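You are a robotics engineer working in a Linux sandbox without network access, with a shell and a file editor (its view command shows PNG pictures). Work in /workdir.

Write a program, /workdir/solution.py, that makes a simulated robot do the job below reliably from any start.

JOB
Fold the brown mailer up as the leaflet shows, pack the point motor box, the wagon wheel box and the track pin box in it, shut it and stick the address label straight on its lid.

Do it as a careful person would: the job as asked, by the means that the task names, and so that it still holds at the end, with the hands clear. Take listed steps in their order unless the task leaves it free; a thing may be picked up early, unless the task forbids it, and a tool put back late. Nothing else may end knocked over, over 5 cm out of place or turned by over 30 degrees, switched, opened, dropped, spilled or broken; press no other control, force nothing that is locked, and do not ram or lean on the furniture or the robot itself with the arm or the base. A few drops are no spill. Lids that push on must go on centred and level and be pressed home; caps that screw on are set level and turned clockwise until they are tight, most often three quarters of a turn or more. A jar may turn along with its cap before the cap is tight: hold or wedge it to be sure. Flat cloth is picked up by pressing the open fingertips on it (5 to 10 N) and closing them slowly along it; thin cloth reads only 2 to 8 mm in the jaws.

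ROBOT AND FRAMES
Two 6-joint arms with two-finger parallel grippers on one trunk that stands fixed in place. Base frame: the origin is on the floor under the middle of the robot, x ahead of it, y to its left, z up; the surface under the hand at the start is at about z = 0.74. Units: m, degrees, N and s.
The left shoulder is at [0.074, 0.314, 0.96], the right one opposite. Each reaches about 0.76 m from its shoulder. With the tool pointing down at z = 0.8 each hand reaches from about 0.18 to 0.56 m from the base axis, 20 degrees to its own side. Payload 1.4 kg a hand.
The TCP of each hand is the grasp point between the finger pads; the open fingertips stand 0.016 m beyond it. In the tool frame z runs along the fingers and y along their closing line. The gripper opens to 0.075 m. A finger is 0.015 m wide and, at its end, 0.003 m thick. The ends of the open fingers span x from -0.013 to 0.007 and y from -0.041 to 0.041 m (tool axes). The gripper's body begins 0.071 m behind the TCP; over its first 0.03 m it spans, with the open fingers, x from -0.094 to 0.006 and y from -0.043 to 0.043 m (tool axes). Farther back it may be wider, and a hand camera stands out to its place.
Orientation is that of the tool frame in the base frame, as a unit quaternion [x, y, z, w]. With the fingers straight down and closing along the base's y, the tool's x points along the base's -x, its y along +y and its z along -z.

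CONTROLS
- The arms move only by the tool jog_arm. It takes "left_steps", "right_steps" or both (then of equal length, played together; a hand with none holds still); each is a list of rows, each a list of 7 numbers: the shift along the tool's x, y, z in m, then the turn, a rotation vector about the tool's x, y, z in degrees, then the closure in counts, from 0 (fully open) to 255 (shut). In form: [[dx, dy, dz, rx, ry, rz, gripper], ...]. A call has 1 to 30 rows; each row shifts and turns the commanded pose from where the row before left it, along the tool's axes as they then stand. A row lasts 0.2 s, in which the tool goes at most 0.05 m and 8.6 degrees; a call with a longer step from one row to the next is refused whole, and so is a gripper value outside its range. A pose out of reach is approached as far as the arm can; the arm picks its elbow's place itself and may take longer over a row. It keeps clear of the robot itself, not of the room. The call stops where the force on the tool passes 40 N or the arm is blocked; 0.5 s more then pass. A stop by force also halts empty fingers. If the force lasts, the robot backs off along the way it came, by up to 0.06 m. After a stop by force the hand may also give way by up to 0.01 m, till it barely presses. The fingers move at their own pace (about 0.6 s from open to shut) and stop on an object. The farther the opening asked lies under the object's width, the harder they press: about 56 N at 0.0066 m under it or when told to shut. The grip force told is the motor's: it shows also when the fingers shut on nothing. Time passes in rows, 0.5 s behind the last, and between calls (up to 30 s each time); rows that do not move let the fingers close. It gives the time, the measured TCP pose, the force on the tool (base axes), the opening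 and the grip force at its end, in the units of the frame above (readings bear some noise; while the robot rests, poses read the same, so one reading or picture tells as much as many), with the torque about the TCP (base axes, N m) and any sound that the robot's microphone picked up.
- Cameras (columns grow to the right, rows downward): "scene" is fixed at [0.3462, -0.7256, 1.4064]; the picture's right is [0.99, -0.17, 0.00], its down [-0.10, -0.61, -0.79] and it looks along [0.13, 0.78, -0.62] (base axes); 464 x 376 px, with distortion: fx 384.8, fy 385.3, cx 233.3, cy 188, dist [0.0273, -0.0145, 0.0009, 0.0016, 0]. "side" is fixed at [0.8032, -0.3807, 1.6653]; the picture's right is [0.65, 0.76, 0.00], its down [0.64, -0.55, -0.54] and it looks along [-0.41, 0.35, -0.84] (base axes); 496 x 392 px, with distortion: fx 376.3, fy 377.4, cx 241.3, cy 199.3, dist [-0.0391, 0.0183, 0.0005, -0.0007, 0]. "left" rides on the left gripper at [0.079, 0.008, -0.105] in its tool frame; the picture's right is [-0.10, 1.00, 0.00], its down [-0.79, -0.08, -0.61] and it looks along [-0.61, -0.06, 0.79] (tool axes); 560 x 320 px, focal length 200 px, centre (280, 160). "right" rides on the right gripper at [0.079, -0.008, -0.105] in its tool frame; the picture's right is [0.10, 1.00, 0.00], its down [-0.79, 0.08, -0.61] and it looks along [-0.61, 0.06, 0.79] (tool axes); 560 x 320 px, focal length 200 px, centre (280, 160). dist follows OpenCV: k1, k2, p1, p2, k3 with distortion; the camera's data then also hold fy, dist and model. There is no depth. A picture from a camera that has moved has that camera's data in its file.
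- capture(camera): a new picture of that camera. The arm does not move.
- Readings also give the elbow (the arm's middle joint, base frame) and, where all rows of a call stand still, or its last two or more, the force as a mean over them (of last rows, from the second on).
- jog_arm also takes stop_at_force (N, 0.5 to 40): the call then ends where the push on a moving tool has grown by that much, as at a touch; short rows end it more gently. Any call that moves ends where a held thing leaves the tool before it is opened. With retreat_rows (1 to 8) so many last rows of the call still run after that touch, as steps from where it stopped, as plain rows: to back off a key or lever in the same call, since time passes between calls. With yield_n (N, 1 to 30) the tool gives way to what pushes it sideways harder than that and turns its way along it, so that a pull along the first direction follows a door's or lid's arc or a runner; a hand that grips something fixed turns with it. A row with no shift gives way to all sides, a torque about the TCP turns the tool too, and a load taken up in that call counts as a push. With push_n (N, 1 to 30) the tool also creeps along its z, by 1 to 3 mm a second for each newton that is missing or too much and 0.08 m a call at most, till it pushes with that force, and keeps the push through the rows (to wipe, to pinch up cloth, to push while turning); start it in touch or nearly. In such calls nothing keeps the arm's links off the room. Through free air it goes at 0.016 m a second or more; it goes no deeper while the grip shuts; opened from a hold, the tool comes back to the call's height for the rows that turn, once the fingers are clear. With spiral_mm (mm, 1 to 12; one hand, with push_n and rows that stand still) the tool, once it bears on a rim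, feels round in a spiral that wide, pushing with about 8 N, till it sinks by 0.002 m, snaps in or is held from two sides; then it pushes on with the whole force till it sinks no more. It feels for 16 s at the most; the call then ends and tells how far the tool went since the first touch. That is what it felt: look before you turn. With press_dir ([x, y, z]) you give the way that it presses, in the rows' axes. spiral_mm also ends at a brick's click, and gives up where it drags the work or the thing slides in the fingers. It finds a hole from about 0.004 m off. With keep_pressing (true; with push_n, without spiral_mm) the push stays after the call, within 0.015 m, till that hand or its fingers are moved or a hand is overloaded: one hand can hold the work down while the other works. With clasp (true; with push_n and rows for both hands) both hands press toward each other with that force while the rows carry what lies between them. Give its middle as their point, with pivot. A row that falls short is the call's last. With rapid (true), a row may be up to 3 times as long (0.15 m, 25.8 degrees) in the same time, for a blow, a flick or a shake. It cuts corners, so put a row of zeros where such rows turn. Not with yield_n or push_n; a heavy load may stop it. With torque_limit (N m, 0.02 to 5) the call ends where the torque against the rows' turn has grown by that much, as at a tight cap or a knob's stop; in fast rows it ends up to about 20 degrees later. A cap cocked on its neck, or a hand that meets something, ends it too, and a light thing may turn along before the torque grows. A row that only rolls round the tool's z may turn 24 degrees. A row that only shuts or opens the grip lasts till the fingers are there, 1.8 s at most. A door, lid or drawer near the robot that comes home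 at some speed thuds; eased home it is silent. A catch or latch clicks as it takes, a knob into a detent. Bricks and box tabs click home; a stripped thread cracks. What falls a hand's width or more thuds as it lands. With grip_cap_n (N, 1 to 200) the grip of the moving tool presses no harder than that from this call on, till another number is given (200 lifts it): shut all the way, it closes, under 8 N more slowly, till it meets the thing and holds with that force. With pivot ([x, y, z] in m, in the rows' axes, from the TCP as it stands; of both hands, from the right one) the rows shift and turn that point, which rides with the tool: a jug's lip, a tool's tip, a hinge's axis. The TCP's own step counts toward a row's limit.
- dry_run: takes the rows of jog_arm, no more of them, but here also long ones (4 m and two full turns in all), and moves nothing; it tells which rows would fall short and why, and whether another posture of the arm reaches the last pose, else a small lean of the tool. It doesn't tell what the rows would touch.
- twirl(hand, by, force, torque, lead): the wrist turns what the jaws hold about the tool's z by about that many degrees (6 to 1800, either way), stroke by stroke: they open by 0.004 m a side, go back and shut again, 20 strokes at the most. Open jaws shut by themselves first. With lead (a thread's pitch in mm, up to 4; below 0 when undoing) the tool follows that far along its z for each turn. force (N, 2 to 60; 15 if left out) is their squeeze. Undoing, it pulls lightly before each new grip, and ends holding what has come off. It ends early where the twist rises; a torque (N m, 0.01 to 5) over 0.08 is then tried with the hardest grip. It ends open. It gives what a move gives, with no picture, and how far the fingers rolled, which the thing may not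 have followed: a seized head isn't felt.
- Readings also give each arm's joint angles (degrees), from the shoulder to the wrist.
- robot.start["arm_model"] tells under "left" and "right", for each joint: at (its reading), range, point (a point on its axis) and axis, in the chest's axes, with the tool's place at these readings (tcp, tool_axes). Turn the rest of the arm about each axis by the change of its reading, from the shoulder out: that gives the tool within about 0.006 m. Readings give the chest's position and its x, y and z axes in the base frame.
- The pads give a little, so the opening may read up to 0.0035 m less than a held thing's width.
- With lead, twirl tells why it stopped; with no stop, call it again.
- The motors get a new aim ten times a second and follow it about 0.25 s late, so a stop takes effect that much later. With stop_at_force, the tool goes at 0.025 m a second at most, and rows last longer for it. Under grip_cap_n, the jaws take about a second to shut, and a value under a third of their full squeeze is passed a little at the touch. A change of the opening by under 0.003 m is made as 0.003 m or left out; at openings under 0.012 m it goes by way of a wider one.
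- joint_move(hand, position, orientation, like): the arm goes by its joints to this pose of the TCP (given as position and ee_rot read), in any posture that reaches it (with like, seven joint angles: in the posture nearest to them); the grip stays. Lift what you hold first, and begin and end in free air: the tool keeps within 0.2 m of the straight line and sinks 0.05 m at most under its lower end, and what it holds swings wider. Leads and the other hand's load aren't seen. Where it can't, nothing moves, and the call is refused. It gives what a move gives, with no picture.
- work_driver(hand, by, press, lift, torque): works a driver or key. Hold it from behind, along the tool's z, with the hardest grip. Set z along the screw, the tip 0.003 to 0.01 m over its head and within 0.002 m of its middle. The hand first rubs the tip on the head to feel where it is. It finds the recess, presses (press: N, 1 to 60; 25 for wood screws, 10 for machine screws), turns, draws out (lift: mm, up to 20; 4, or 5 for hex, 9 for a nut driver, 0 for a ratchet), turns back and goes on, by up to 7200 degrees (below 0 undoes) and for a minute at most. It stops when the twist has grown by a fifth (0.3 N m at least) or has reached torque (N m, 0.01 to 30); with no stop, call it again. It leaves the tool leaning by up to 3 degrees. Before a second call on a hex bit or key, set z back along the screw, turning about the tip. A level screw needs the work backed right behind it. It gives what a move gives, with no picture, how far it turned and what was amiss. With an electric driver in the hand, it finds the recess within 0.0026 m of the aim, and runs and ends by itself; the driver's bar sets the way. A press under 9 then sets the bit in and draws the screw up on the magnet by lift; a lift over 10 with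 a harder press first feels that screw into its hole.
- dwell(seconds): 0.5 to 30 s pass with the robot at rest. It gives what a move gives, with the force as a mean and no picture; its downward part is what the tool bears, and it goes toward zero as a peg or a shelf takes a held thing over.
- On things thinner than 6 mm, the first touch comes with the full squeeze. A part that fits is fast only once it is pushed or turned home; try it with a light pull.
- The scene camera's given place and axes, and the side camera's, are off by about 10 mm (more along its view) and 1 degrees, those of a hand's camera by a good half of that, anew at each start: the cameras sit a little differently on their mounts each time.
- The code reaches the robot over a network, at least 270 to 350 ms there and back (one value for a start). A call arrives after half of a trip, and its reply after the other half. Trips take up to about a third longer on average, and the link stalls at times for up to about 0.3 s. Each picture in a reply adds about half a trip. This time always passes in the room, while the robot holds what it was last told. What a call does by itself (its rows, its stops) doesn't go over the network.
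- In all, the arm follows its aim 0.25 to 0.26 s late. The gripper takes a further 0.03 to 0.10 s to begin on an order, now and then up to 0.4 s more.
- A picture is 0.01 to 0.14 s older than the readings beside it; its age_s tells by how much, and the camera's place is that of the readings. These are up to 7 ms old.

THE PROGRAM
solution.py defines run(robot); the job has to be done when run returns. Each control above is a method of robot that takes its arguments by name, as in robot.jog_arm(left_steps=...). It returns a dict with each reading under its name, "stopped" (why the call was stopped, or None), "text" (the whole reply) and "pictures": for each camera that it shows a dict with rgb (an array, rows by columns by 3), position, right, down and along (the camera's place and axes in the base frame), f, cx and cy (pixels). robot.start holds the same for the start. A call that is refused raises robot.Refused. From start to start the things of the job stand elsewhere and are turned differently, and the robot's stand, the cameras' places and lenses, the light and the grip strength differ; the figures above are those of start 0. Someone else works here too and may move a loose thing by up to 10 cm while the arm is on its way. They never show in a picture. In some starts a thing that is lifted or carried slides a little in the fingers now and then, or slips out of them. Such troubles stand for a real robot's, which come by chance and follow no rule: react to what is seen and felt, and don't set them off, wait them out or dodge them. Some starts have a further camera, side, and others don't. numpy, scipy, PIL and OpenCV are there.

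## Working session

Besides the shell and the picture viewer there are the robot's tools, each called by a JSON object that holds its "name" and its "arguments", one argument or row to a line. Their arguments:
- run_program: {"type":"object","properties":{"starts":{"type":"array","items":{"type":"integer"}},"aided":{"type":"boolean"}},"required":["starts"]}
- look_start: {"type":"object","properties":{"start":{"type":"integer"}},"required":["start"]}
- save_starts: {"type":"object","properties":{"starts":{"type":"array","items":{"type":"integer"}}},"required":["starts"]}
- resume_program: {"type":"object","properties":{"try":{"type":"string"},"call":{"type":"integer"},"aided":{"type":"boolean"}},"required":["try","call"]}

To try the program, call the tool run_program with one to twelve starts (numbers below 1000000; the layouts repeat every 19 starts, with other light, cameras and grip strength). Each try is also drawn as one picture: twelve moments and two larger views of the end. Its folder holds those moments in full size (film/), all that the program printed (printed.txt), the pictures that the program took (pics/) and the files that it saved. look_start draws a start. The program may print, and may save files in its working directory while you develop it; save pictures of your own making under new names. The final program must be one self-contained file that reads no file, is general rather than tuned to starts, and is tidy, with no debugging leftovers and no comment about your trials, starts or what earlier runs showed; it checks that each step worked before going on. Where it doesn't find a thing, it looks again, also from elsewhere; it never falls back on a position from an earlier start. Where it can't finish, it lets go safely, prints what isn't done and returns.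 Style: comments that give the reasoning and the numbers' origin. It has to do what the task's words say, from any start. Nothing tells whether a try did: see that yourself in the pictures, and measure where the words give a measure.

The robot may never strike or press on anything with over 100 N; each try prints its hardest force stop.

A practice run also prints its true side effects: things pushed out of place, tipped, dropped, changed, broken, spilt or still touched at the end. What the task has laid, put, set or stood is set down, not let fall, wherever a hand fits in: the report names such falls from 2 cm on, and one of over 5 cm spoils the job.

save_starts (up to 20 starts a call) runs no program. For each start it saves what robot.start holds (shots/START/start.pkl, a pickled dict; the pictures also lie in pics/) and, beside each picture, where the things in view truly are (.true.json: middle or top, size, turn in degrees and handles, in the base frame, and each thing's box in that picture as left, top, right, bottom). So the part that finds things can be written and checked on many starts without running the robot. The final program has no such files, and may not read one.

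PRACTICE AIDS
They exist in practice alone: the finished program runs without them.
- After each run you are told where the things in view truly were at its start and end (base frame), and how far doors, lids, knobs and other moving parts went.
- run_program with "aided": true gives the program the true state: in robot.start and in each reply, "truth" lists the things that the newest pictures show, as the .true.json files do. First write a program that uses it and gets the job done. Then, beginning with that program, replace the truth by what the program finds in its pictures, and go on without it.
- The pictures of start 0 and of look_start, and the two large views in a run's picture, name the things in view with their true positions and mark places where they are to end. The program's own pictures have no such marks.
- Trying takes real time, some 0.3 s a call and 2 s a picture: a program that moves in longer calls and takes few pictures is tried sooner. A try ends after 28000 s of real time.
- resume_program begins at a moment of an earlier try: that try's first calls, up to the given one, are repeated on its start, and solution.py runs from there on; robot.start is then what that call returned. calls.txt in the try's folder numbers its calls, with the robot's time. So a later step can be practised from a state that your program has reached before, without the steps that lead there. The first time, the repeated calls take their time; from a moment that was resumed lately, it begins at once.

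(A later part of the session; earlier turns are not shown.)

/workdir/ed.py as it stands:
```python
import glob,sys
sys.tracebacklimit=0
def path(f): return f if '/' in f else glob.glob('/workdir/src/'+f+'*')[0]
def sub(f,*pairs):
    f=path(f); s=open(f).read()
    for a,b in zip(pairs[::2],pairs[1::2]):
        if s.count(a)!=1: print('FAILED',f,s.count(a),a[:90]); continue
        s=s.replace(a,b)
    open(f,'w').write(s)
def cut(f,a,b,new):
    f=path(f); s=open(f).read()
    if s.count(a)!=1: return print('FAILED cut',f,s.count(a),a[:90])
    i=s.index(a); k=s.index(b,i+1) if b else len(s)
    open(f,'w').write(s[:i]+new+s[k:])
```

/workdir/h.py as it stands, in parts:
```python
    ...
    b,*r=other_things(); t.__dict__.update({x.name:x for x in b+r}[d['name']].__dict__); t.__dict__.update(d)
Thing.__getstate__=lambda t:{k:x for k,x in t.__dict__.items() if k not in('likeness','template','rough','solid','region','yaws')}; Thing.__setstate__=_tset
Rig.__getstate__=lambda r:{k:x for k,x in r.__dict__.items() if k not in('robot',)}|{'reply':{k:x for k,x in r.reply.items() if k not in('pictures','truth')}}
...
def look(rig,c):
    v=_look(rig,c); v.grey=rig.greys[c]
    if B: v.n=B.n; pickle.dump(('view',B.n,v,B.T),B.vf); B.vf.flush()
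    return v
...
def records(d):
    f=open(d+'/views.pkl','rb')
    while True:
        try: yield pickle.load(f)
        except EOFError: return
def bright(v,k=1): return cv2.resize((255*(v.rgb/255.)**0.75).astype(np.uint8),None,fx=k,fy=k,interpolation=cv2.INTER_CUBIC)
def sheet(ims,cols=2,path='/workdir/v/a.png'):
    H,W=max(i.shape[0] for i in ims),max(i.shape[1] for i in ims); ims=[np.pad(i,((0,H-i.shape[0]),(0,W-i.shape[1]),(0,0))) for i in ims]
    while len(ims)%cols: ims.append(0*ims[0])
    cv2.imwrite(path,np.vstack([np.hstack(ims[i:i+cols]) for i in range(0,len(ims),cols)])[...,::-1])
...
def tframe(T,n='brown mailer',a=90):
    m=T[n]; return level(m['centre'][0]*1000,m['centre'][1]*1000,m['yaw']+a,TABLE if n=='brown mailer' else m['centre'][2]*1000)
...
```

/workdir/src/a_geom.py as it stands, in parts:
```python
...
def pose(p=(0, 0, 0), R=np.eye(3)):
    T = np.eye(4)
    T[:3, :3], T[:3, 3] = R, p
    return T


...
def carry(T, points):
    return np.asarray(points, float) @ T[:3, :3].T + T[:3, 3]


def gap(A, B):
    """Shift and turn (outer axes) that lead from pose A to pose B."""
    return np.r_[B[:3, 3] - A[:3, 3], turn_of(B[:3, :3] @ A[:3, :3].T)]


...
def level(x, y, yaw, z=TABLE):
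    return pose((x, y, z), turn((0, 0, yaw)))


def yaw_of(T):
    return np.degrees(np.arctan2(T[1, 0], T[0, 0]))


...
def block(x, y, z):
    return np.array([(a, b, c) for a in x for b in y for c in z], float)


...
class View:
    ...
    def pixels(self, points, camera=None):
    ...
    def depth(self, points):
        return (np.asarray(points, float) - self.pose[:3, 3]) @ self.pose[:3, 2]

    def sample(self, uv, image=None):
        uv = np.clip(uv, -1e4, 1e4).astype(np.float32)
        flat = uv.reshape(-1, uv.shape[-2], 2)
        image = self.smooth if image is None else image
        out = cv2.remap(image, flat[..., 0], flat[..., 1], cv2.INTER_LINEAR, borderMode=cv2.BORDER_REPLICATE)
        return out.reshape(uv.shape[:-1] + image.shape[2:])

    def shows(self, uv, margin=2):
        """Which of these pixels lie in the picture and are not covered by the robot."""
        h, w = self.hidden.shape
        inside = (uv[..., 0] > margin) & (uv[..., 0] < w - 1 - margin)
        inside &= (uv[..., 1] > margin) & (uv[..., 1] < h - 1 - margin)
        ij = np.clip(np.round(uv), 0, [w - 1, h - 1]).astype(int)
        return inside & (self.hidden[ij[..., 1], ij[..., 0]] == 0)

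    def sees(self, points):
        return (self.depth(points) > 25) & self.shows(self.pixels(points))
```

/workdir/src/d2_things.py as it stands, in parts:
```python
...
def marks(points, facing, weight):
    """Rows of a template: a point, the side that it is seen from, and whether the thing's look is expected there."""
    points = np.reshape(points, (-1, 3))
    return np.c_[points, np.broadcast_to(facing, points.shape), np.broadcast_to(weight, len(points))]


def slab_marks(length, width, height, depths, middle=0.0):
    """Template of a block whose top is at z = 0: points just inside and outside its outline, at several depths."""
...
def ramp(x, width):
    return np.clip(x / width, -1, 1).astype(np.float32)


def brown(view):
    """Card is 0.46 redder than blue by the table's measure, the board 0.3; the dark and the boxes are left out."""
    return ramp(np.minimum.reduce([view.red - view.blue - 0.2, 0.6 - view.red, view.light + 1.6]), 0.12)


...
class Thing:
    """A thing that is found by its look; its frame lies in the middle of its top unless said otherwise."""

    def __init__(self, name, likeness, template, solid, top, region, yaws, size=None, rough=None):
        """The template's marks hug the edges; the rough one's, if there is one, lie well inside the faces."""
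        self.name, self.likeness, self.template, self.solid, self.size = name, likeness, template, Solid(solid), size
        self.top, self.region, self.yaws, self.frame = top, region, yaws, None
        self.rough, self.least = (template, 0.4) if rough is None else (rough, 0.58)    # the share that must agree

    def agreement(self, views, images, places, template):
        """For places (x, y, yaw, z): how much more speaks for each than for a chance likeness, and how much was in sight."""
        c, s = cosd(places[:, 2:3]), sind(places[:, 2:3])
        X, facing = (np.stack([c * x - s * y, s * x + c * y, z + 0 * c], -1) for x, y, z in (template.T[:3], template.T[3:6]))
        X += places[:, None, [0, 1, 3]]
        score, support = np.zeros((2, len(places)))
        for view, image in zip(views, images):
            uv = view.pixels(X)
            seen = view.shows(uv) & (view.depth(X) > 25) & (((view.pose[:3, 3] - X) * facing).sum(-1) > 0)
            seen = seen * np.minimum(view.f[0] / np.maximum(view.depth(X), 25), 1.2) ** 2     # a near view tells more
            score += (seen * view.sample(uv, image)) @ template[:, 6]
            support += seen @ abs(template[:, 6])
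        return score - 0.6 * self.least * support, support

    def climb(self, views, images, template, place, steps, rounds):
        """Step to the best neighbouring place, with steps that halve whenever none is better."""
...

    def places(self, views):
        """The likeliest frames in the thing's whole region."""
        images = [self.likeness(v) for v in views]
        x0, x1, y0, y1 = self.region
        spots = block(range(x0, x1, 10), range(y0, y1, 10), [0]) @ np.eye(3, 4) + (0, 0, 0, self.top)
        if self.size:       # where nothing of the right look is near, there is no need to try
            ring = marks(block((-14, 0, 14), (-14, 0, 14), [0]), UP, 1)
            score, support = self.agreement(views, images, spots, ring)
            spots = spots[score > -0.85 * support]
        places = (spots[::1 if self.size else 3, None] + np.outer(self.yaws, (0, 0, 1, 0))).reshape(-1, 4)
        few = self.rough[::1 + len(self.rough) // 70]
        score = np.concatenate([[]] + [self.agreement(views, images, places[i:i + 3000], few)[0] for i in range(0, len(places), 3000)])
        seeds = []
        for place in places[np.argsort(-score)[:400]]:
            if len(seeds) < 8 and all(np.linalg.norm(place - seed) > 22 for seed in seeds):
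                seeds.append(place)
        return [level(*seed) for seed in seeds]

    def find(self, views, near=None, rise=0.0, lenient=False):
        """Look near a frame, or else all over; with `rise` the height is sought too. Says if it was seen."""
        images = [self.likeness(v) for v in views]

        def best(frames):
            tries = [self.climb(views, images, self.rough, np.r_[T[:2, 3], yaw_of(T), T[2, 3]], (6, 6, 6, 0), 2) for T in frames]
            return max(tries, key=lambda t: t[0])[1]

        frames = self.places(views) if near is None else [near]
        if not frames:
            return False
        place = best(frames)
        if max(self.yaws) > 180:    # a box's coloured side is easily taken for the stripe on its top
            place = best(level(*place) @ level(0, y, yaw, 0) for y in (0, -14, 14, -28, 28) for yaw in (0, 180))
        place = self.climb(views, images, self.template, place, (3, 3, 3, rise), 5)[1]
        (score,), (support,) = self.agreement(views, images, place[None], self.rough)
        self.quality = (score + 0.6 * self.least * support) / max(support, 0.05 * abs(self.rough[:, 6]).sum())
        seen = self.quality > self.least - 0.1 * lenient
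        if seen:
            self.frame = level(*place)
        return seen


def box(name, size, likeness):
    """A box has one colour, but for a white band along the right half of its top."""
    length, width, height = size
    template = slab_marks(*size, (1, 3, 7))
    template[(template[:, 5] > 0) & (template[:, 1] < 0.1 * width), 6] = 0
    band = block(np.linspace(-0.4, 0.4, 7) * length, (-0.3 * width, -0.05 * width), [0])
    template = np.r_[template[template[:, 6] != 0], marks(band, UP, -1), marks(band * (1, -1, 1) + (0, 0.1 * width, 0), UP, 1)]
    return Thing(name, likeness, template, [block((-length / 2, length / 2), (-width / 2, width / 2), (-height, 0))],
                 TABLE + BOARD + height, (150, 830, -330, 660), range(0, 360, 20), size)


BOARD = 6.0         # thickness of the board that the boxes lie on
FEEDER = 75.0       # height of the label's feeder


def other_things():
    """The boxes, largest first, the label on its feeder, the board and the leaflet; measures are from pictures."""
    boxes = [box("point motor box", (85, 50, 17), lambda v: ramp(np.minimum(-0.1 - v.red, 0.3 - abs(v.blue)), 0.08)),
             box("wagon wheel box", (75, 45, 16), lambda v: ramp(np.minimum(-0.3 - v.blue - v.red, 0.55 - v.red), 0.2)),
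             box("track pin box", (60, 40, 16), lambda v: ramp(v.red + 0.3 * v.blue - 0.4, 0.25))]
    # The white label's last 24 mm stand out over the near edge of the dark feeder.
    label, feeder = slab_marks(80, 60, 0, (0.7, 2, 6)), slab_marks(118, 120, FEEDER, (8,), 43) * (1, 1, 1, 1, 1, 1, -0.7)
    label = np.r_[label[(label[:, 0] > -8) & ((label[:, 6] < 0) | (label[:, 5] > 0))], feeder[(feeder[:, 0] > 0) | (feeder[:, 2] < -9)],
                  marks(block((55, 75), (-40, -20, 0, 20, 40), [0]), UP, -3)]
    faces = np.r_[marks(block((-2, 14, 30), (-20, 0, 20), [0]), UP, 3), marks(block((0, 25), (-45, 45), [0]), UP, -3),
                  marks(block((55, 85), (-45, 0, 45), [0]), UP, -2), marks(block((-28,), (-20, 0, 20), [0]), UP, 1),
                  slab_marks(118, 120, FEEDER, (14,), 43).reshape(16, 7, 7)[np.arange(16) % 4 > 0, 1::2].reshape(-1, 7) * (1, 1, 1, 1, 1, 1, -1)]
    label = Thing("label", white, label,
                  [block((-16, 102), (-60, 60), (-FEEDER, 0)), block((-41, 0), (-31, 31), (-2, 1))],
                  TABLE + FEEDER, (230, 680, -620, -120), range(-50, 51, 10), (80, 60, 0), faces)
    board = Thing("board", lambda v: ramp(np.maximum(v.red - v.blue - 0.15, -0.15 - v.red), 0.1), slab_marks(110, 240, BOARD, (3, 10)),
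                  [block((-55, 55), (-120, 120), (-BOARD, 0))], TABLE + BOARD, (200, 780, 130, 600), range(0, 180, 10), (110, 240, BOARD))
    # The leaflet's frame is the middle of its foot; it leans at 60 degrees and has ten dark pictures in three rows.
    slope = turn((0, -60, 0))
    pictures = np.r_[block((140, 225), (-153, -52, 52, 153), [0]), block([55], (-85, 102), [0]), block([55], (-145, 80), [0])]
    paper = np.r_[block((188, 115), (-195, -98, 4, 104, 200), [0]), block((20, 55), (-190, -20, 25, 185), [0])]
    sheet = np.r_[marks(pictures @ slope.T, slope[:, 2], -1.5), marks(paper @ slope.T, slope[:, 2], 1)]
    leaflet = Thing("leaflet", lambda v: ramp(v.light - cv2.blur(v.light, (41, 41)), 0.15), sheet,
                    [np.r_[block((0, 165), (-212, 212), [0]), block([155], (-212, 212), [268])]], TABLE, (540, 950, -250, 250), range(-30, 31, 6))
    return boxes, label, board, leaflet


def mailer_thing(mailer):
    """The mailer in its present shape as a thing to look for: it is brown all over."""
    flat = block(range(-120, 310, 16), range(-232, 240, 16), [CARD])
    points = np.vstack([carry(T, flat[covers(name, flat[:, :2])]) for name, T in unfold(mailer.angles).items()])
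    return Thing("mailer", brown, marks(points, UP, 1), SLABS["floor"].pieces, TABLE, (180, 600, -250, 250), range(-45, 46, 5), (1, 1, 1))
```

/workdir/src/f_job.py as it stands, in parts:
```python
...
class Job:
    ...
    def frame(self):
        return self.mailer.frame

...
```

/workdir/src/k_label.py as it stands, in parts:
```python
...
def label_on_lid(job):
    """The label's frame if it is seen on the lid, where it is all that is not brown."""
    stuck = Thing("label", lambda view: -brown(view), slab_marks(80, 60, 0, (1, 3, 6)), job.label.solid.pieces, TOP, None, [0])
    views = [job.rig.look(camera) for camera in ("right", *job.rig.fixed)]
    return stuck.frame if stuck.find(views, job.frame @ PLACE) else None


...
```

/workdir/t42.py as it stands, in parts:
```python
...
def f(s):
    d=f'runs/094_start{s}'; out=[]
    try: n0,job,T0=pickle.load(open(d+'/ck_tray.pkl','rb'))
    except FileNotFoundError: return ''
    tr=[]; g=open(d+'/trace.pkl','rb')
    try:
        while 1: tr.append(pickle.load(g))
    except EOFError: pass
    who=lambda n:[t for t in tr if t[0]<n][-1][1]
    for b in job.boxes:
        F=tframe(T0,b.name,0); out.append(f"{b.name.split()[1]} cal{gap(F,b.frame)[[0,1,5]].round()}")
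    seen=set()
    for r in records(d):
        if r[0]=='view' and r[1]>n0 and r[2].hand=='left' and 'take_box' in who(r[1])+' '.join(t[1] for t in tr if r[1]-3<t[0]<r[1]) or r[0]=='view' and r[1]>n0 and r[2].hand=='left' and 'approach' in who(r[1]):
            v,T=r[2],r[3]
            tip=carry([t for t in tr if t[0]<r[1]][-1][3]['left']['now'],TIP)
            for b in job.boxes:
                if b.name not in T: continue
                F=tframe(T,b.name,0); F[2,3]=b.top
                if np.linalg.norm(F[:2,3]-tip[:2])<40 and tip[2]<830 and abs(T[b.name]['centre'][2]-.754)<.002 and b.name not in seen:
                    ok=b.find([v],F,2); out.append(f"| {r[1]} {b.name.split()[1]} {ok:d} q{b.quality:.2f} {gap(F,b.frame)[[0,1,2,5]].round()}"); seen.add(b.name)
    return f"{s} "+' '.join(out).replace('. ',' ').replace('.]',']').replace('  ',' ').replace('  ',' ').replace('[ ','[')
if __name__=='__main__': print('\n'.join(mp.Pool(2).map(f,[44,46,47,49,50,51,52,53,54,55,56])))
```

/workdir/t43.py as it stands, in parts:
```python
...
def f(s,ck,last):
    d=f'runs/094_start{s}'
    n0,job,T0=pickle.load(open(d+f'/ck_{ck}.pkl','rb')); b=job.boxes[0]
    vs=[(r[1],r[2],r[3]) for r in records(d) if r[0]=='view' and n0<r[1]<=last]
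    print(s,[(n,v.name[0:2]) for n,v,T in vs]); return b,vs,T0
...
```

```bash
cd /workdir && cat > t44.py <<'E'
from h import *
import multiprocessing as mp
def share(b,v):
    place=np.r_[b.frame[:2,3],yaw_of(b.frame),b.frame[2,3]]
    X=carry(b.frame,b.rough[:,:3]); fac=b.rough[:,3:6]@b.frame[:3,:3].T
    facing=((v.pose[:3,3]-X)*fac).sum(-1)>0; seen=v.shows(v.pixels(X))&(v.depth(X)>25)&facing
    sc,su=b.agreement([v],[b.likeness(v)],place[None],b.rough)
    return seen.sum()/facing.sum(),sc[0],su[0]
def f(s):
    d=f'runs/094_start{s}'; out=[]
    n0,job,T0=pickle.load(open(d+'/ck_tray.pkl','rb'))
    n1=pickle.load(open(d+'/ck_pin.pkl','rb'))[0] if os.path.exists(d+'/ck_pin.pkl') else n0+70
    for r in records(d):
        if r[0]=='view' and n0<r[1]<=n1 and r[2].hand=='left':
            v,T=r[2],r[3]
            for b in job.boxes:
                F=tframe(T,b.name,0); F[2,3]+=b.size[2]/2; inview=T[b.name]['n']==r[1]
                b.least0=b.least; row=[s,r[1],b.name.split()[1],inview,round(F[2,3]),round(np.linalg.norm(v.pose[:3,3]-F[:3,3]))]
                for near in (F,None):
                    b.frame=None; b.quality=0; t=time.time(); b.find([v],near,2*(near is not None),lenient=True)
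                    row+= [b.quality,*share(b,v),*gap(F,b.frame)[[0,1,2,5]]] if b.frame is not None else [b.quality]+[np.nan]*7
                out.append(row+[time.time()-t])
    return out
if __name__=='__main__': pickle.dump(sum(mp.Pool(2).map(f,[44,46,47,49,50,51,52,53,54,55,56],1),[]),open('v/t44.pkl','wb'))
E
time OPENBLAS_NUM_THREADS=1 python3 t44.py; cat > t45.py <<'E'
from h import *
R=pickle.load(open('v/t44.pkl','rb')); print(len(R),np.mean([r[-1] for r in R]))
err=lambda x:np.hypot(x[4],x[5])
for name,o in (('local',6),('global',14)):
  for kind,sel in (('good',lambda x:err(x)<9 and abs((x[7]+90)%180-90)<8),('bad',lambda x:err(x)>=9 or abs((x[7]+90)%180-90)>=8)):
    X=np.array([r[o:o+8] for r in R if sel(r[o:o+8])],float)
    print(name,kind,len(X),'q',(100*np.percentile(X[:,0],[2,10,50,90,98])).round(),'share',(100*np.percentile(X[:,1],[2,10,50,90,98])).round(),'score',np.percentile(X[:,2],[2,10,50,90,98]).round(),'flips',(abs(X[:,7])>90).sum())
print('bad with q>.6, share>.5')
for r in R:
  for o in (6,14):
    x=r[o:o+8]
    if (err(x)>=9 or abs((x[7]+90)%180-90)>=8) and x[0]>.62 and x[1]>.5: print(r[:6],'LG'[o>6],np.array(x[:2])*100,np.array(x[2:]).round())
E
python3 t45.py | sed 's/\. / /g; s/\.\]/]/g; s/  */ /g; s/\[ /[/g' | head -70
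```

```text
606 0.10341237244432909
local good 257 q [47 58 81 91 95] share [44 66 100 100 100] score [15 31 98 159 174] flips 3
local bad 147 q [35 49 74 100 100] share [11 14 64 100 100] score [5 10 39 98 113] flips 67
global good 193 q [46 61 81 91 96] share [55 76 100 100 100] score [16 27 108 159 174] flips 3
global bad 283 q [34 46 61 94 100] share [24 35 56 100 100] score [7 8 27 77 98] flips 141
bad with q>.6, share>.5
[44, 748, 'motor', True, 852, 130] L [78.1 76.2] [99 183 5 -8 -4 -3]
[44, 791, 'motor', True, 760, 183] L [95.7 60.5] [98 137 -10 -3 5 1]
[44, 791, 'wheel', True, 855, 134] G [64.7 66.3] [60 148 -11 -28 -93 176]
[44, 796, 'motor', True, 760, 181] L [88 65.8] [104 162 -2 -34 2 179]
[44, 844, 'wheel', True, 776, 177] L [63.2 100 ] [96 244 8 -32 -4 -179]
[44, 844, 'wheel', True, 776, 177] G [62.5 100 ] [88 229 18 -33 -14 180]
[44, 848, 'wheel', True, 776, 176] L [62.8 100 ] [98 252 3 -31 2 180]
[44, 848, 'wheel', True, 776, 176] G [68.6 100 ] [101 227 21 -32 -14 -180]
[46, 648, 'pin', True, 762, 362] G [62.3 100 ] [39 101 7 7 0 -1]
[47, 765, 'motor', True, 762, 463] L [63.7 100 ] [18 46 -2 -6 -3 171]
[47, 790, 'wheel', True, 762, 172] L [73 100] [120 246 1 -22 -14 1]
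[47, 798, 'motor', True, 860, 135] L [71.8 71 ] [93 195 -3 0 0 10]
[47, 802, 'motor', True, 854, 134] L [73.1 71 ] [95 194 2 2 -0 12]
[47, 802, 'wheel', True, 762, 372] L [64.8 65.7] [38 94 -15 -16 0 -177]
[47, 894, 'wheel', True, 850, 137] L [70.6 89.1] [114 244 4 22 -1 177]
[47, 932, 'wheel', True, 776, 183] L [88.4 76.2] [106 165 4 21 -2 180]
[47, 932, 'wheel', True, 776, 183] G [80.2 87.2] [98 174 21 20 -14 -180]
[47, 932, 'pin', True, 859, 145] L [79.4 64.2] [98 177 -6 -1 3 9]
[47, 937, 'wheel', True, 776, 180] L [70 100] [98 213 14 21 -4 180]
[47, 937, 'wheel', True, 776, 180] G [65.8 100 ] [92 220 26 21 -14 177]
[47, 937, 'pin', True, 848, 145] L [78.5 65.3] [98 180 -4 -1 3 11]
[47, 950, 'wheel', True, 776, 269] G [62.5 100 ] [38 98 2 -4 -14 10]
[47, 950, 'pin', True, 792, 261] G [64.9 100 ] [38 94 8 -20 -30 -1]
[47, 954, 'pin', True, 792, 260] G [65.2 100 ] [38 92 7 -22 -30 -1]
[49, 545, 'motor', True, 762, 388] L [63.1 100 ] [27 69 11 5 -1 -1]
[49, 560, 'pin', True, 762, 240] L [67.6 94.3] [105 241 -4 -3 -4 -11]
[49, 560, 'pin', True, 762, 240] G [63.6 93.8] [97 245 2 2 0 -12]
[49, 578, 'motor', True, 860, 127] L [75.2 66.3] [94 184 -4 3 0 10]
[49, 605, 'wheel', True, 762, 161] G [79 85.5] [112 203 24 5 0 179]
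[49, 620, 'motor', True, 760, 182] G [94.3 53.5] [85 122 -6 27 4 -179]
[49, 625, 'motor', True, 760, 178] L [90.3 62.8] [92 138 1 28 1 -179]
[49, 675, 'wheel', True, 776, 175] L [84.9 71.5] [111 183 1 25 -1 178]
[49, 675, 'wheel', True, 776, 175] G [85.2 77.2] [111 181 17 24 -14 178]
[49, 680, 'wheel', True, 776, 173] L [78.8 79.8] [113 206 -1 24 3 177]
[49, 680, 'wheel', True, 776, 173] G [75.9 97.7] [106 205 22 22 -14 179]
[49, 692, 'pin', True, 792, 250] G [66.1 100 ] [44 104 6 -16 -30 -2]
[49, 697, 'pin', True, 792, 248] G [66.2 100 ] [44 104 7 -18 -30 -2]
[50, 567, 'motor', True, 762, 162] G [74 65.7] [81 162 2 -31 0 5]
[50, 572, 'motor', True, 762, 143] G [64.2 65.7] [65 163 9 -56 0 9]
[50, 586, 'motor', True, 852, 134] L [73.4 68.4] [93 188 -4 1 1 12]
[50, 601, 'motor', True, 760, 276] L [63.8 100 ] [37 94 5 -10 -1 6]
[50, 618, 'wheel', True, 762, 379] L [82.4 100 ] [32 55 -13 -4 10 -1]
[50, 618, 'pin', True, 762, 444] L [77.6 100 ] [22 40 -18 -4 11 0]
[50, 631, 'motor', True, 760, 185] L [79.2 65.1] [81 147 -11 24 7 -176]
[50, 631, 'motor', True, 760, 185] G [79.9 65.1] [80 143 -7 26 4 180]
[50, 631, 'wheel', True, 851, 145] L [63.9 86 ] [92 230 3 -32 -3 178]
[50, 634, 'motor', True, 760, 185] L [80.1 65.1] [82 147 -11 25 9 -179]
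[50, 634, 'motor', True, 760, 185] G [69.5 69.2] [69 152 -5 25 4 -179]
[50, 656, 'pin', True, 762, 443] L [79 100] [22 39 -14 -2 8 1]
[50, 664, 'pin', True, 762, 499] L [78.6 100 ] [20 37 -17 -2 8 -1]
[50, 692, 'wheel', True, 776, 174] G [63.5 100 ] [91 231 19 -32 -14 -180]
[50, 697, 'wheel', True, 776, 175] L [63.3 100 ] [94 240 12 -33 -5 -180]
[50, 697, 'wheel', True, 776, 175] G [62.4 100 ] [86 223 23 -33 -14 180]
[50, 709, 'pin', True, 792, 254] G [71.6 100 ] [45 95 8 -23 -30 0]
[50, 713, 'pin', True, 792, 255] G [71.2 100 ] [45 94 10 -23 -30 0]
[51, 582, 'motor', True, 762, 326] L [88.7 62.7] [75 116 3 10 -1 0]
[51, 582, 'pin', True, 762, 453] G [81.1 100 ] [40 70 4 11 0 0]
[51, 619, 'motor', True, 854, 134] L [72.9 68.9] [93 190 -6 3 1 10]
[51, 624, 'motor', True, 850, 135] L [70.8 73.6] [94 202 -2 4 1 12]
[51, 650, 'wheel', True, 762, 347] L [86.7 100 ] [46 73 -11 -0 12 0]
[51, 709, 'motor', True, 760, 184] L [90.6 58.1] [85 127 -3 28 1 179]
[51, 709, 'wheel', True, 856, 136] G [74.5 62.8] [71 140 -11 18 -94 -178]
[51, 712, 'motor', True, 760, 183] G [81.7 61 ] [78 136 -4 28 4 178]
[51, 712, 'wheel', True, 853, 136] G [75.7 63.4] [73 141 -9 22 -91 -178]
real	1m16.834s
user	2m20.138s
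sys	0m3.809s
```

```bash
cd /workdir && cat > t46.py <<'E'
from h import *
ims=[]
for s,n in ((44,844),(49,605),(50,567),(47,790)):
    n0,job,T0=pickle.load(open(f'runs/094_start{s}/ck_tray.pkl','rb'))
    v,T=[(r[2],r[3]) for r in records(f'runs/094_start{s}') if r[0]=='view' and r[1]==n][0]
    im=bright(v,1.5); 
    L=np.dstack([(b.likeness(v)+1)*127 for b in job.boxes[::-1]]).astype(np.uint8); L[v.hidden>0]//=3
    ims+=[im[::-1,::-1],cv2.resize(L,None,fx=1.5,fy=1.5)[::-1,::-1]]
sheet(ims)
E
python3 t46.py
```

```text
(no output)
```

View /workdir/v/a.png

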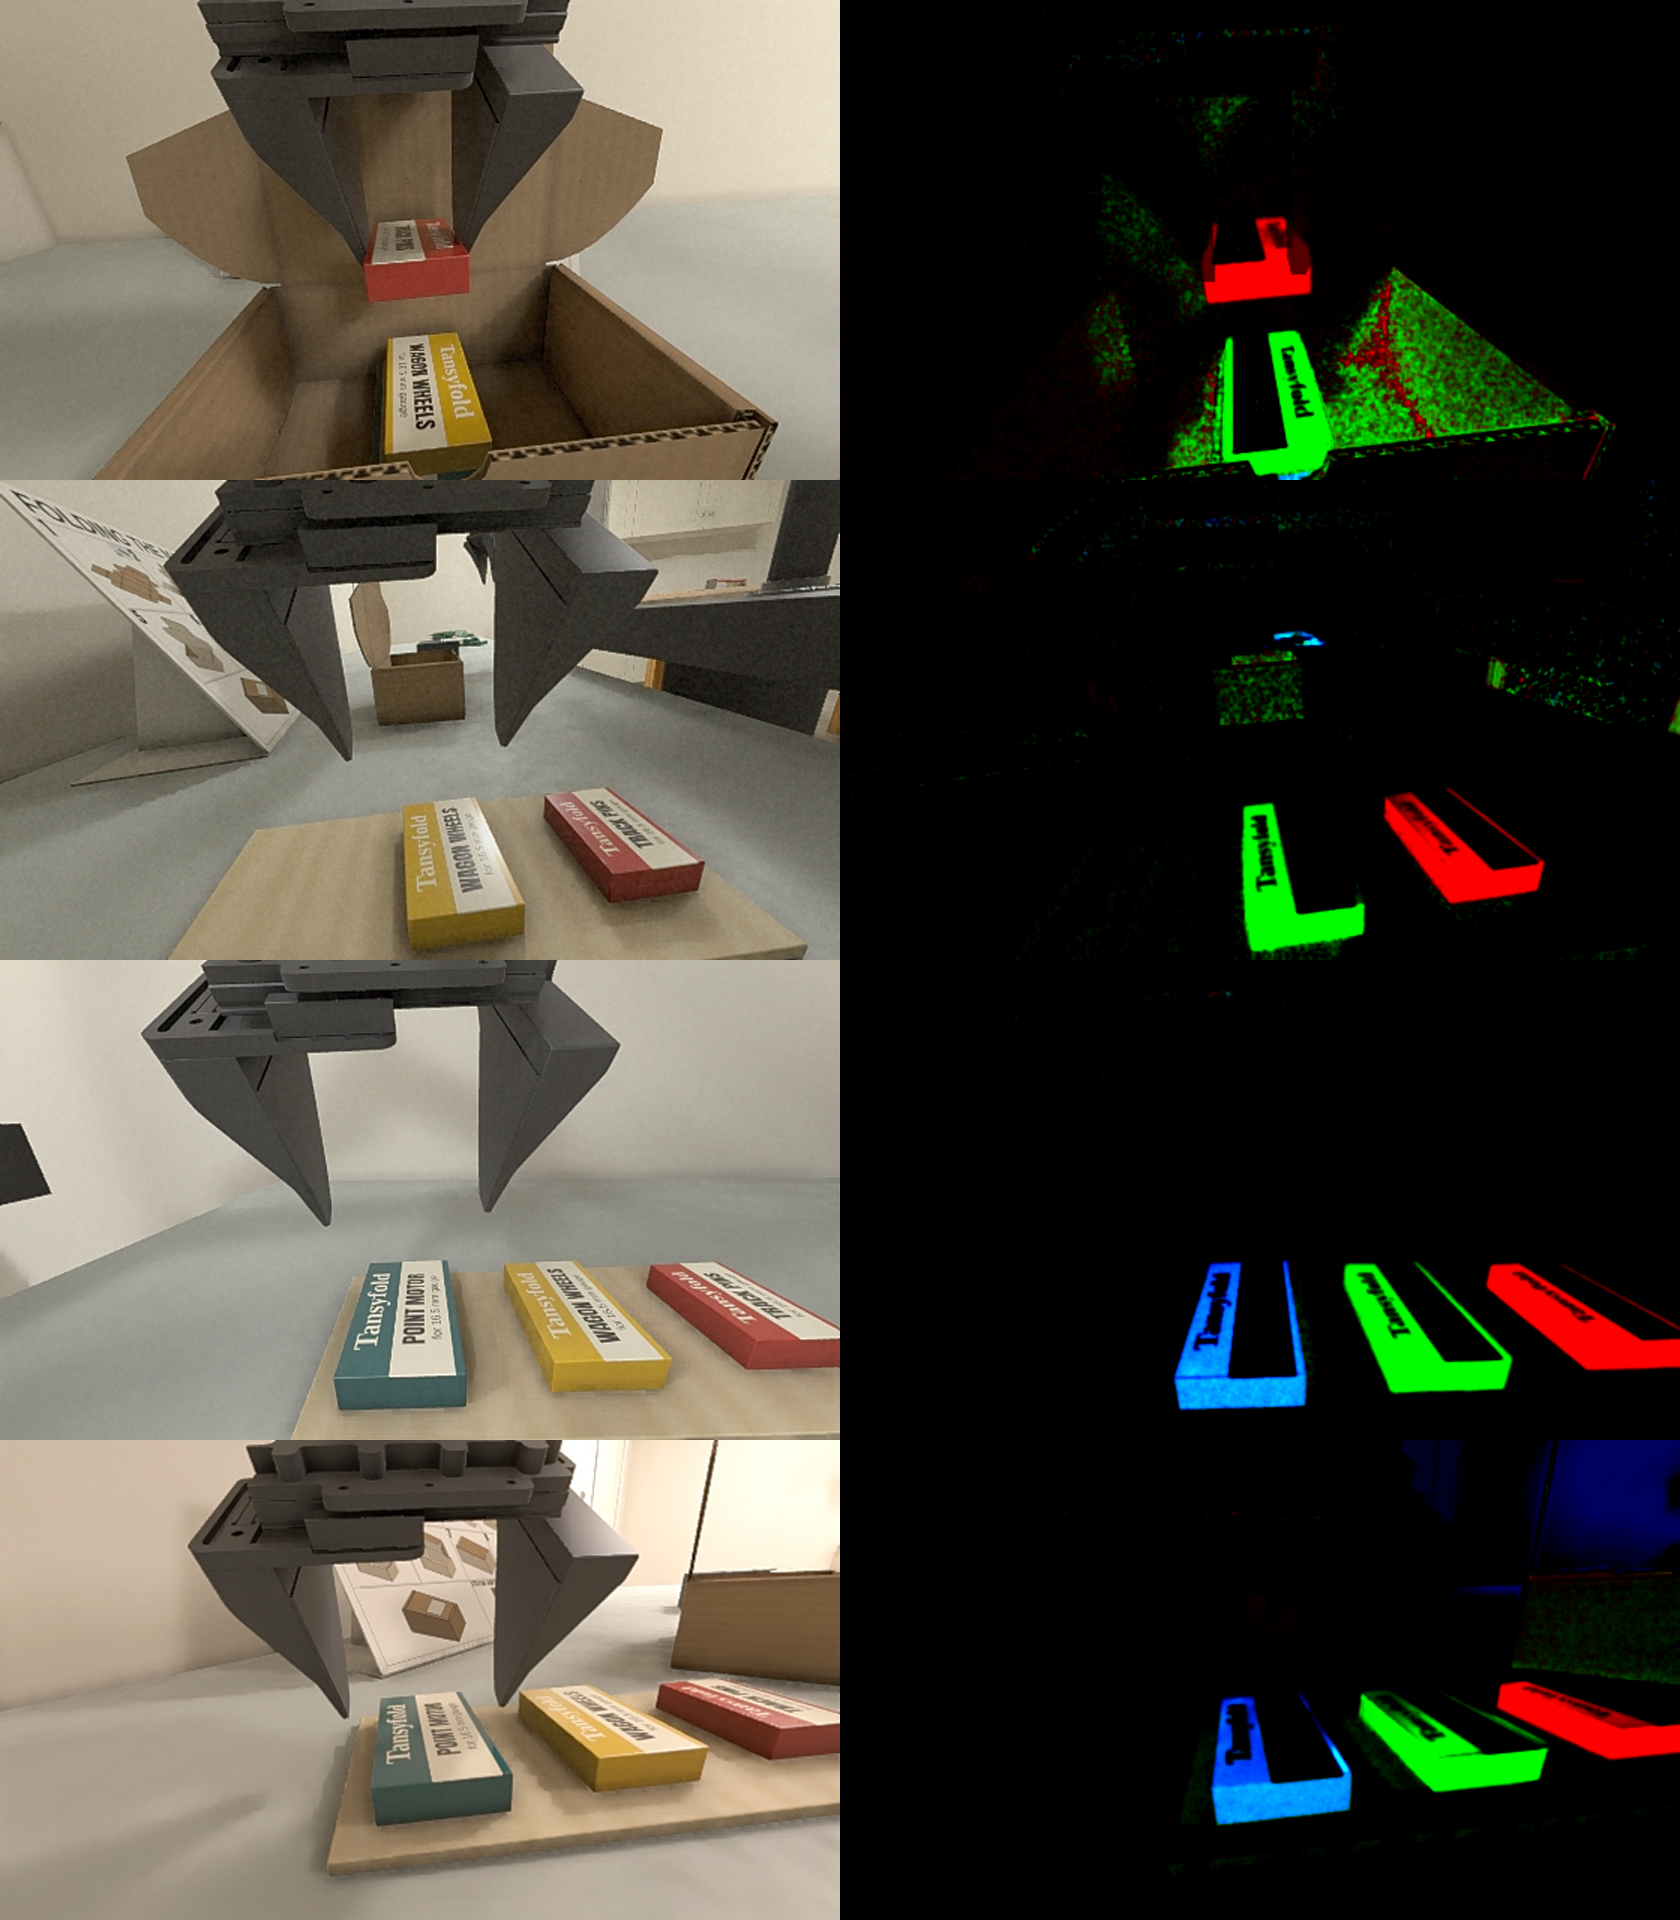

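```bash
cd /workdir && sed -n '/^class View/,/^def /p' src/a_geom.py | head -90; cat > t47.py <<'E'
from h import *
S={}
for s in (44,46,47,49,50,51,52,53,54,55,56):
    d=f'runs/094_start{s}'; n0,job,T0=pickle.load(open(d+'/ck_tray.pkl','rb'))
    for r in records(d):
        if r[0]=='view' and n0<r[1]<=n0+150 and r[2].hand=='left':
            v,T=r[2],r[3]
            for b in job.boxes:
                F=tframe(T,b.name,0); F[2,3]+=b.size[2]/2
                if T[b.name]['n']!=r[1] or np.linalg.norm(v.pose[:3,3]-F[:3,3])>200 or F[2,3]>800: continue
                if not b.find([v],F,2) or b.quality<.8 or abs(gap(F,b.frame)[5])>8: continue
                L,W,H=b.size; where='in' if np.linalg.norm(F[:2,3]-job.frame[:2,3])<200 and F[1,3]<100 else 'on'
                for nm,P in (('band',block(np.linspace(-.4,.4,9)*L,(-.38*W,-.3*W),[0])),('col'+b.name[:5],block(np.linspace(-.4,.4,9)*L,(.42*W,.13*W),[0])),('out',block(np.linspace(-.4,.4,9)*L,(-W/2-16,W/2+16),[-H]))):
                    uv=v.pixels(carry(b.frame,P)); ok=v.shows(uv)
                    if ok.sum()>6: S.setdefault((nm,where),[]).append([np.median(v.sample(uv,im)[ok]) for im in (v.red,v.blue,v.light)])
np.set_printoptions(precision=2)
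for k in sorted(S):
    X=np.array(S[k]); X=np.c_[X,X[:,0]-X[:,1],-X[:,0]-X[:,1]]; print(k,len(X),*[f"{n}{np.percentile(X[:,i],[3,50,97])}" for i,n in enumerate(('r','b','l','r-b','-r-b'))])
E
OPENBLAS_NUM_THREADS=1 python3 t47.py | sed 's/  */ /g; s/\[ /[/g'
```

```text
class View:
    """One picture with its lens and the camera's pose (x right, y down, z along)."""

    def __init__(self, picture):
        self.rgb = np.asarray(picture["rgb"], np.uint8)
        axes = np.array([picture["right"], picture["down"], picture["along"]], float).T
        self.told = pose(np.multiply(picture["position"], 1000), Rotation.from_matrix(axes).as_matrix())
        self.pose = self.told
        self.f = np.array([picture["f"], picture.get("fy", picture["f"])], float)
        self.centre = np.array([picture["cx"], picture["cy"]], float)
        self.dist = np.asarray(picture.get("dist", np.zeros(5)), float)
        self.smooth = cv2.GaussianBlur(self.rgb.astype(np.float32), (0, 0), 0.7)
        self.hidden = np.zeros(self.rgb.shape[:2], np.uint8)   # pixels that the robot covers
        self.hand = None

    def balance(self, grey):
        """Note, as logarithms, how much redder, bluer and brighter each pixel is than the table's grey."""
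        self.even = (self.smooth + 3) * np.exp(-np.float32(grey))
        r, g, b = np.moveaxis(np.log(self.even), -1, 0)
        self.red, self.blue, self.light = r - g, b - g, g

    def table_grey(self):
        """The table's colour under this camera's cast: most of the top is bare, and the rest is mostly redder."""
        top = block(range(300, 650, 10), range(-500, 500, 10), [TABLE])
        colours = np.log(self.sample(self.pixels(top[self.sees(top)])[None])[0] + 3)
        redness = colours[:, 0] - colours[:, 2]
        return np.median(colours[abs(redness - np.percentile(redness, 25)) < 0.06], axis=0)

    def pixels(self, points, camera=None):
        q = carry(inverse(self.pose if camera is None else camera), points)
        n = q[..., :2] / np.maximum(q[..., 2:], 1.0)
        if self.dist.any():
            k1, k2, p1, p2, k3 = self.dist[:5]
            x, y = n[..., 0], n[..., 1]
            r2 = np.minimum(x * x + y * y, 1.5)    # the polynomial folds back far outside the picture
            k = 1 + r2 * (k1 + r2 * (k2 + r2 * k3))
            n = np.stack([x * k + 2 * p1 * x * y + p2 * (r2 + 2 * x * x),
                          y * k + p1 * (r2 + 2 * y * y) + 2 * p2 * x * y], -1)
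        return n * self.f + self.centre

    def depth(self, points):
        return (np.asarray(points, float) - self.pose[:3, 3]) @ self.pose[:3, 2]

    def sample(self, uv, image=None):
        uv = np.clip(uv, -1e4, 1e4).astype(np.float32)
        flat = uv.reshape(-1, uv.shape[-2], 2)
        image = self.smooth if image is None else image
        out = cv2.remap(image, flat[..., 0], flat[..., 1], cv2.INTER_LINEAR, borderMode=cv2.BORDER_REPLICATE)
        return out.reshape(uv.shape[:-1] + image.shape[2:])

    def shows(self, uv, margin=2):
        """Which of these pixels lie in the picture and are not covered by the robot."""
        h, w = self.hidden.shape
        inside = (uv[..., 0] > margin) & (uv[..., 0] < w - 1 - margin)
        inside &= (uv[..., 1] > margin) & (uv[..., 1] < h - 1 - margin)
        ij = np.clip(np.round(uv), 0, [w - 1, h - 1]).astype(int)
        return inside & (self.hidden[ij[..., 1], ij[..., 0]] == 0)

    def sees(self, points):
        return (self.depth(points) > 25) & self.shows(self.pixels(points))
('band', 'in') 5 r[0.07 0.11 0.11] b[-0.14 -0.13 -0.08] l[-0.46 -0.44 -0.12] r-b[0.15 0.24 0.25] -r-b[0.01 0.02 0.02]
('band', 'on') 75 r[0.04 0.07 0.09] b[-0.11 -0.07 -0.02] l[-0.05 0.15 0.3 ] r-b[0.07 0.14 0.19] -r-b[-0.03 0.01 0.04]
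('colpoint', 'in') 5 r[-0.52 -0.38 -0.35] b[-0.03 -0.01 0.03] l[-1.22 -1.15 -0.96] r-b[-0.55 -0.36 -0.32] -r-b[0.37 0.4 0.49]
('colpoint', 'on') 20 r[-0.36 -0.23 -0.09] b[-0.05 0.01 0.04] l[-0.8 -0.61 -0.5 ] r-b[-0.39 -0.24 -0.03] -r-b[0.14 0.21 0.34]
('coltrack', 'on') 20 r[0.61 0.76 0.92] b[-0.18 -0.13 -0.08] l[-1.09 -0.88 -0.65] r-b[0.72 0.89 1.09] -r-b[-0.74 -0.63 -0.49]
('colwagon', 'on') 35 r[0.22 0.24 0.27] b[-1.12 -0.89 -0.68] l[-0.35 -0.11 0.01] r-b[0.9 1.12 1.38] -r-b[0.45 0.65 0.86]
('out', 'in') 5 r[0.24 0.26 0.28] b[-0.44 -0.36 -0.32] l[-1.61 -1.39 -1.2 ] r-b[0.56 0.62 0.72] -r-b[0.08 0.1 0.16]
('out', 'on') 75 r[0.09 0.15 0.19] b[-0.28 -0.22 -0.12] l[-0.81 -0.34 -0.1 ] r-b[0.21 0.36 0.45] -r-b[-0.03 0.06 0.12]
```

```bash
cd /workdir && cp -r src v/src_094 && cat > e1.py <<'E'
from ed import *
sub('d2_things',
'''    """Rows of a template: a point, the side that it is seen from, and whether the thing's look is expected there."""''',
'''    """Rows of a template: a point, the side that it is seen from, and how far the thing's look is expected there."""''',
'''            score += (seen * view.sample(uv, image)) @ template[:, 6]
            support += seen @ abs(template[:, 6])
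''','''            for look, weights in zip(image, template.T[6:]):
                score += (seen * view.sample(uv, look)) @ weights
                support += seen @ abs(weights)
''',
'''        """The template's marks hug the edges; the rough one's, if there is one, lie well inside the faces."""
        self.name, self.likeness, self.template,''','''        """The template's marks hug the edges; the rough one's, if there is one, lie well inside the faces.

        Each of the looks turns a view into a picture of likeness, -1 to 1, and has its own column of weights.
        """
        self.name, self.looks, self.template,''',
"def __init__(self, name, likeness, template,","def __init__(self, name, looks, template,",
'''    def places(self, views):
        """The likeliest frames in the thing's whole region."""
        images = [self.likeness(v) for v in views]
''','''    def images(self, views):
        return [[look(view) for look in self.looks] for view in views]

    def places(self, views):
        """The likeliest frames in the thing's whole region."""
        images = self.images(views)
''')
cut('d2_things','    def find(self','\n\nBOARD =','''    def find(self, views, near=None, rise=0.0, lenient=False):
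        """Look near a frame, or else all over; with `rise` the height is sought too. Says if it was seen."""
        images = self.images(views)

        def best(frames):
            tries = [self.climb(views, images, self.rough, np.r_[T[:2, 3], yaw_of(T), T[2, 3]], (6, 6, 6, 0), 2) for T in frames]
            return max(tries, key=lambda t: t[0])[1]

        frames = self.places(views) if near is None else [near]
        if not frames:
            return False
        places = [best(frames)]
        if max(self.yaws) > 180:    # a box's coloured side is easily taken for the stripe on its top
            places = [best([level(*places[0]) @ level(0, y, yaw, 0) for y in (0, -14, 14, -28, 28)]
                           + [T @ level(0, 0, yaw, 0) for T in frames[:1]]) for yaw in (0, 180)]
        place = max((self.climb(views, images, self.template, place, (3, 3, 3, rise), 5) for place in places), key=lambda t: t[0])[1]
        (score,), (support,) = self.agreement(views, images, place[None], self.rough)
        points = carry(level(*place), self.rough[:, :3])
        in_sight = np.any([view.sees(points) for view in views], axis=0).mean()
        self.quality = (score + 0.6 * self.least * support) / max(support, 0.05 * abs(self.rough[:, 6:]).sum()) * min(in_sight / 0.55, 1)
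        seen = self.quality > self.least - 0.1 * lenient
        if seen:
            self.frame = level(*place)
        return seen


def pale(view):
    """The boxes' printed band is at most 0.2 redder than blue by the table's measure, their board 0.36."""
    return ramp(np.minimum(0.26 - view.red + view.blue, (view.light + 0.9) / 3), 0.1)


def box(name, size, colour):
    """A box has one colour, but for a pale band along its top, from 7 to 60 per cent of its width."""
    length, width, height = size
    stripes = [block(np.linspace(-0.4, 0.4, 7) * length, np.multiply(across, width), [0]) for across in ((-0.35, 0.03), (0.16, 0.42))]
    template = np.r_[slab_marks(*size, (1, 3, 7)), marks(np.vstack(stripes), UP, 1)]
    template = np.c_[template, -0.4 * (template[:, 6] < 0)]
    across = np.where(template[:, 5] > 0, template[:, 1] / width, 1)
    template[across < 0.1, 6:] = -0.5, 1
    return Thing(name, [colour, pale], template[across > -0.42], [block((-length / 2, length / 2), (-width / 2, width / 2), (-height, 0))],
                 TABLE + BOARD + height, (150, 830, -330, 660), range(0, 360, 20), size)
''')
sub('d2_things','''Thing("label", white, label,''','''Thing("label", [white], label,''',
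'''Thing("board", lambda v: ramp(np.maximum(v.red - v.blue - 0.15, -0.15 - v.red), 0.1), slab''','''Thing("board", [lambda v: ramp(np.maximum(v.red - v.blue - 0.15, -0.15 - v.red), 0.1)], slab''',
'''Thing("leaflet", lambda v: ramp(v.light - cv2.blur(v.light, (41, 41)), 0.15), sheet''','''Thing("leaflet", [lambda v: ramp(v.light - cv2.blur(v.light, (41, 41)), 0.15)], sheet''',
'''Thing("mailer", brown,''','''Thing("mailer", [brown],''',
"ramp(np.minimum(-0.1 - v.red, 0.3 - abs(v.blue)), 0.08)","ramp(np.minimum(-0.07 - v.red, 0.3 - abs(v.blue)), 0.08)",
"ramp(np.minimum(-0.3 - v.blue - v.red, 0.55 - v.red), 0.2)","ramp(np.minimum(-0.32 - v.blue - v.red, 0.45 - v.red), 0.2)")
sub('k_label','''Thing("label", lambda view: -brown(view), slab''','''Thing("label", [lambda view: -brown(view)], slab''')
sub('/workdir/h.py',"not in('likeness',","not in('looks','likeness',")
E
python3 e1.py; cat > t44.py <<'E'
from h import *
import multiprocessing as mp
def f(s):
    d=f'runs/094_start{s}'; out=[]; rng=np.random.default_rng(s)
    n0,job,T0=pickle.load(open(d+'/ck_tray.pkl','rb'))
    n1=pickle.load(open(d+'/ck_pin.pkl','rb'))[0] if os.path.exists(d+'/ck_pin.pkl') else n0+70
    R=[r for r in records(d) if r[0]=='view' and (n0<r[1]<=n1 or r[1]<50 and not r[2].hand)]
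    for i,r in enumerate(R):
        v,T=r[2],r[3]
        if v.name in('right','side'): continue
        vs=[v]+[x[2] for x in R[i+1:i+2] if x[2].name=='side' and v.name=='scene']
        for b in job.boxes:
            if b.name not in T: continue
            F=tframe(T,b.name,0); F[2,3]+=b.size[2]/2; dist=np.linalg.norm(v.pose[:3,3]-F[:3,3])
            if r[1]<50 and i+2<len(R) and R[i+2][1]<50: continue
            kind='absent' if T[b.name]['n']!=r[1] else 'fixed' if not v.hand else 'held' if F[2,3]>800 else 'inside' if F[1,3]<120 else 'near' if dist<200 else 'far'
            for how in ('local','global')[:1+(kind in('absent','fixed','near','far'))]:
                near=None if how=='global' else F@level(*rng.normal(0,(6,6,4)),0)@level(0,0,180*rng.integers(2),0)
                b.frame=None; b.quality=0; b.find(vs,near,2*(near is not None and bool(v.hand)),lenient=True)
                out.append((kind,how,s,r[1],b.name.split()[1],b.quality,gap(F,b.frame)[[0,1,2,5]] if b.frame is not None else np.full(4,np.nan)))
    return out
if __name__=='__main__':
    R=sum(mp.Pool(2).map(f,[44,46,47,49,50,51,52,53,54,55,56],1),[]); pickle.dump(R,open('v/t44.pkl','wb'))
    for k in sorted({r[:2] for r in R}):
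        X=[r for r in R if r[:2]==k]; q=np.array([r[5] for r in X]); e=np.array([r[6] for r in X]); good=(np.hypot(e[:,0],e[:,1])<14)&(abs(e[:,3])<14); bad=~good&~np.isnan(e[:,0])
        P=lambda x:(100*np.percentile(x,[0,10,50,90,100])).round().astype(int) if len(x) else ''
        print(*k,len(X),'good',good.sum(),P(q[good]),'bad',bad.sum(),P(q[bad]),'rms',np.sqrt((e[good]**2).mean(0)) if good.any() else '')
E
time OPENBLAS_NUM_THREADS=1 python3 t44.py
```

```text
multiprocessing.pool.RemoteTraceback: 
"""
Traceback (most recent call last):
  File "/workdir/t44.py", line 5, in f
    n0,job,T0=pickle.load(open(d+'/ck_tray.pkl','rb'))
              ~~~~~~~~~~~^^^^^^^^^^^^^^^^^^^^^^^^^^^^^
  File "/workdir/h.py", line 19, in _tset
    b,*r=other_things(); t.__dict__.update({x.name:x for x in b+r}[d['name']].__dict__); t.__dict__.update(d)
         ~~~~~~~~~~~~^^
  File "/workdir/src/d2_things.py", line 159, in other_things
    boxes = [box("point motor box", (85, 50, 17), lambda v: ramp(np.minimum(-0.07 - v.red, 0.3 - abs(v.blue)), 0.08)),
             ~~~^^^^^^^^^^^^^^^^^^^^^^^^^^^^^^^^^^^^^^^^^^^^^^^^^^^^^^^^^^^^^^^^^^^^^^^^^^^^^^^^^^^^^^^^^^^^^^^^^^^^^
  File "/workdir/src/d2_things.py", line 149, in box
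    return Thing(name, [colour, pale], template[across > -0.42], [block((-length / 2, length / 2), (-width / 2, width / 2), (-height, 0))],
  File "/workdir/src/d2_things.py", line 57, in __init__
    self.name, self.looks, self.template, self.solid, self.size = name, likeness, template, Solid(solid), size
                                                                        ^^^^^^^^
NameError: name 'likeness' is not defined. Did you mean: 'license'?
"""

The above exception was the direct cause of the following exception:

Traceback (most recent call last):
  File "/workdir/t44.py", line 23, in <module>
    R=sum(mp.Pool(2).map(f,[44,46,47,49,50,51,52,53,54,55,56],1),[]); pickle.dump(R,open('v/t44.pkl','wb'))
          ~~~~~~~~~~~~~~^^^^^^^^^^^^^^^^^^^^^^^^^^^^^^^^^^^^^^^^
NameError: name 'likeness' is not defined

real	0m0.560s
user	0m0.521s
sys	0m0.062s
```

```bash
cd /workdir && sed -i 's/= name, likeness, template, Solid/= name, looks, template, Solid/' src/d2_things.py && time OPENBLAS_NUM_THREADS=1 python3 t44.py 2>&1 | tail -12
```

```text
far global 257 good 99 [44 61 74 83 93] bad 101 [32 36 41 46 61] rms [2.9 3.6 0.2 1.7]
far local 257 good 100 [44 60 74 83 93] bad 15 [33 39 51 69 69] rms [3.7 3.5 2.7 1.8]
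fixed global 333 good 248 [30 43 55 64 70] bad 15 [30 32 39 49 50] rms [2.1 3.  2.4 1.9]
fixed local 333 good 257 [30 39 55 63 70] bad 8 [31 31 33 40 46] rms [2.3 2.3 0.  2. ]
held local 44 good 42 [64 67 72 77 79] bad 2 [66 66 67 68 68] rms [3.1 3.6 1.2 5.3]
inside local 205 good 97 [31 35 59 80 97] bad 37 [30 31 38 76 98] rms [3.6 3.2 4.5 2.6]
near global 100 good 84 [59 72 79 85 89] bad 11 [42 48 59 70 71] rms [2.2 2.1 0.2 0.9]
near local 100 good 92 [39 65 80 85 87] bad 8 [33 35 42 59 61] rms [2.5 2.8 1.8 0.9]
real	2m21.365s
user	4m29.693s
sys	0m2.832s
```

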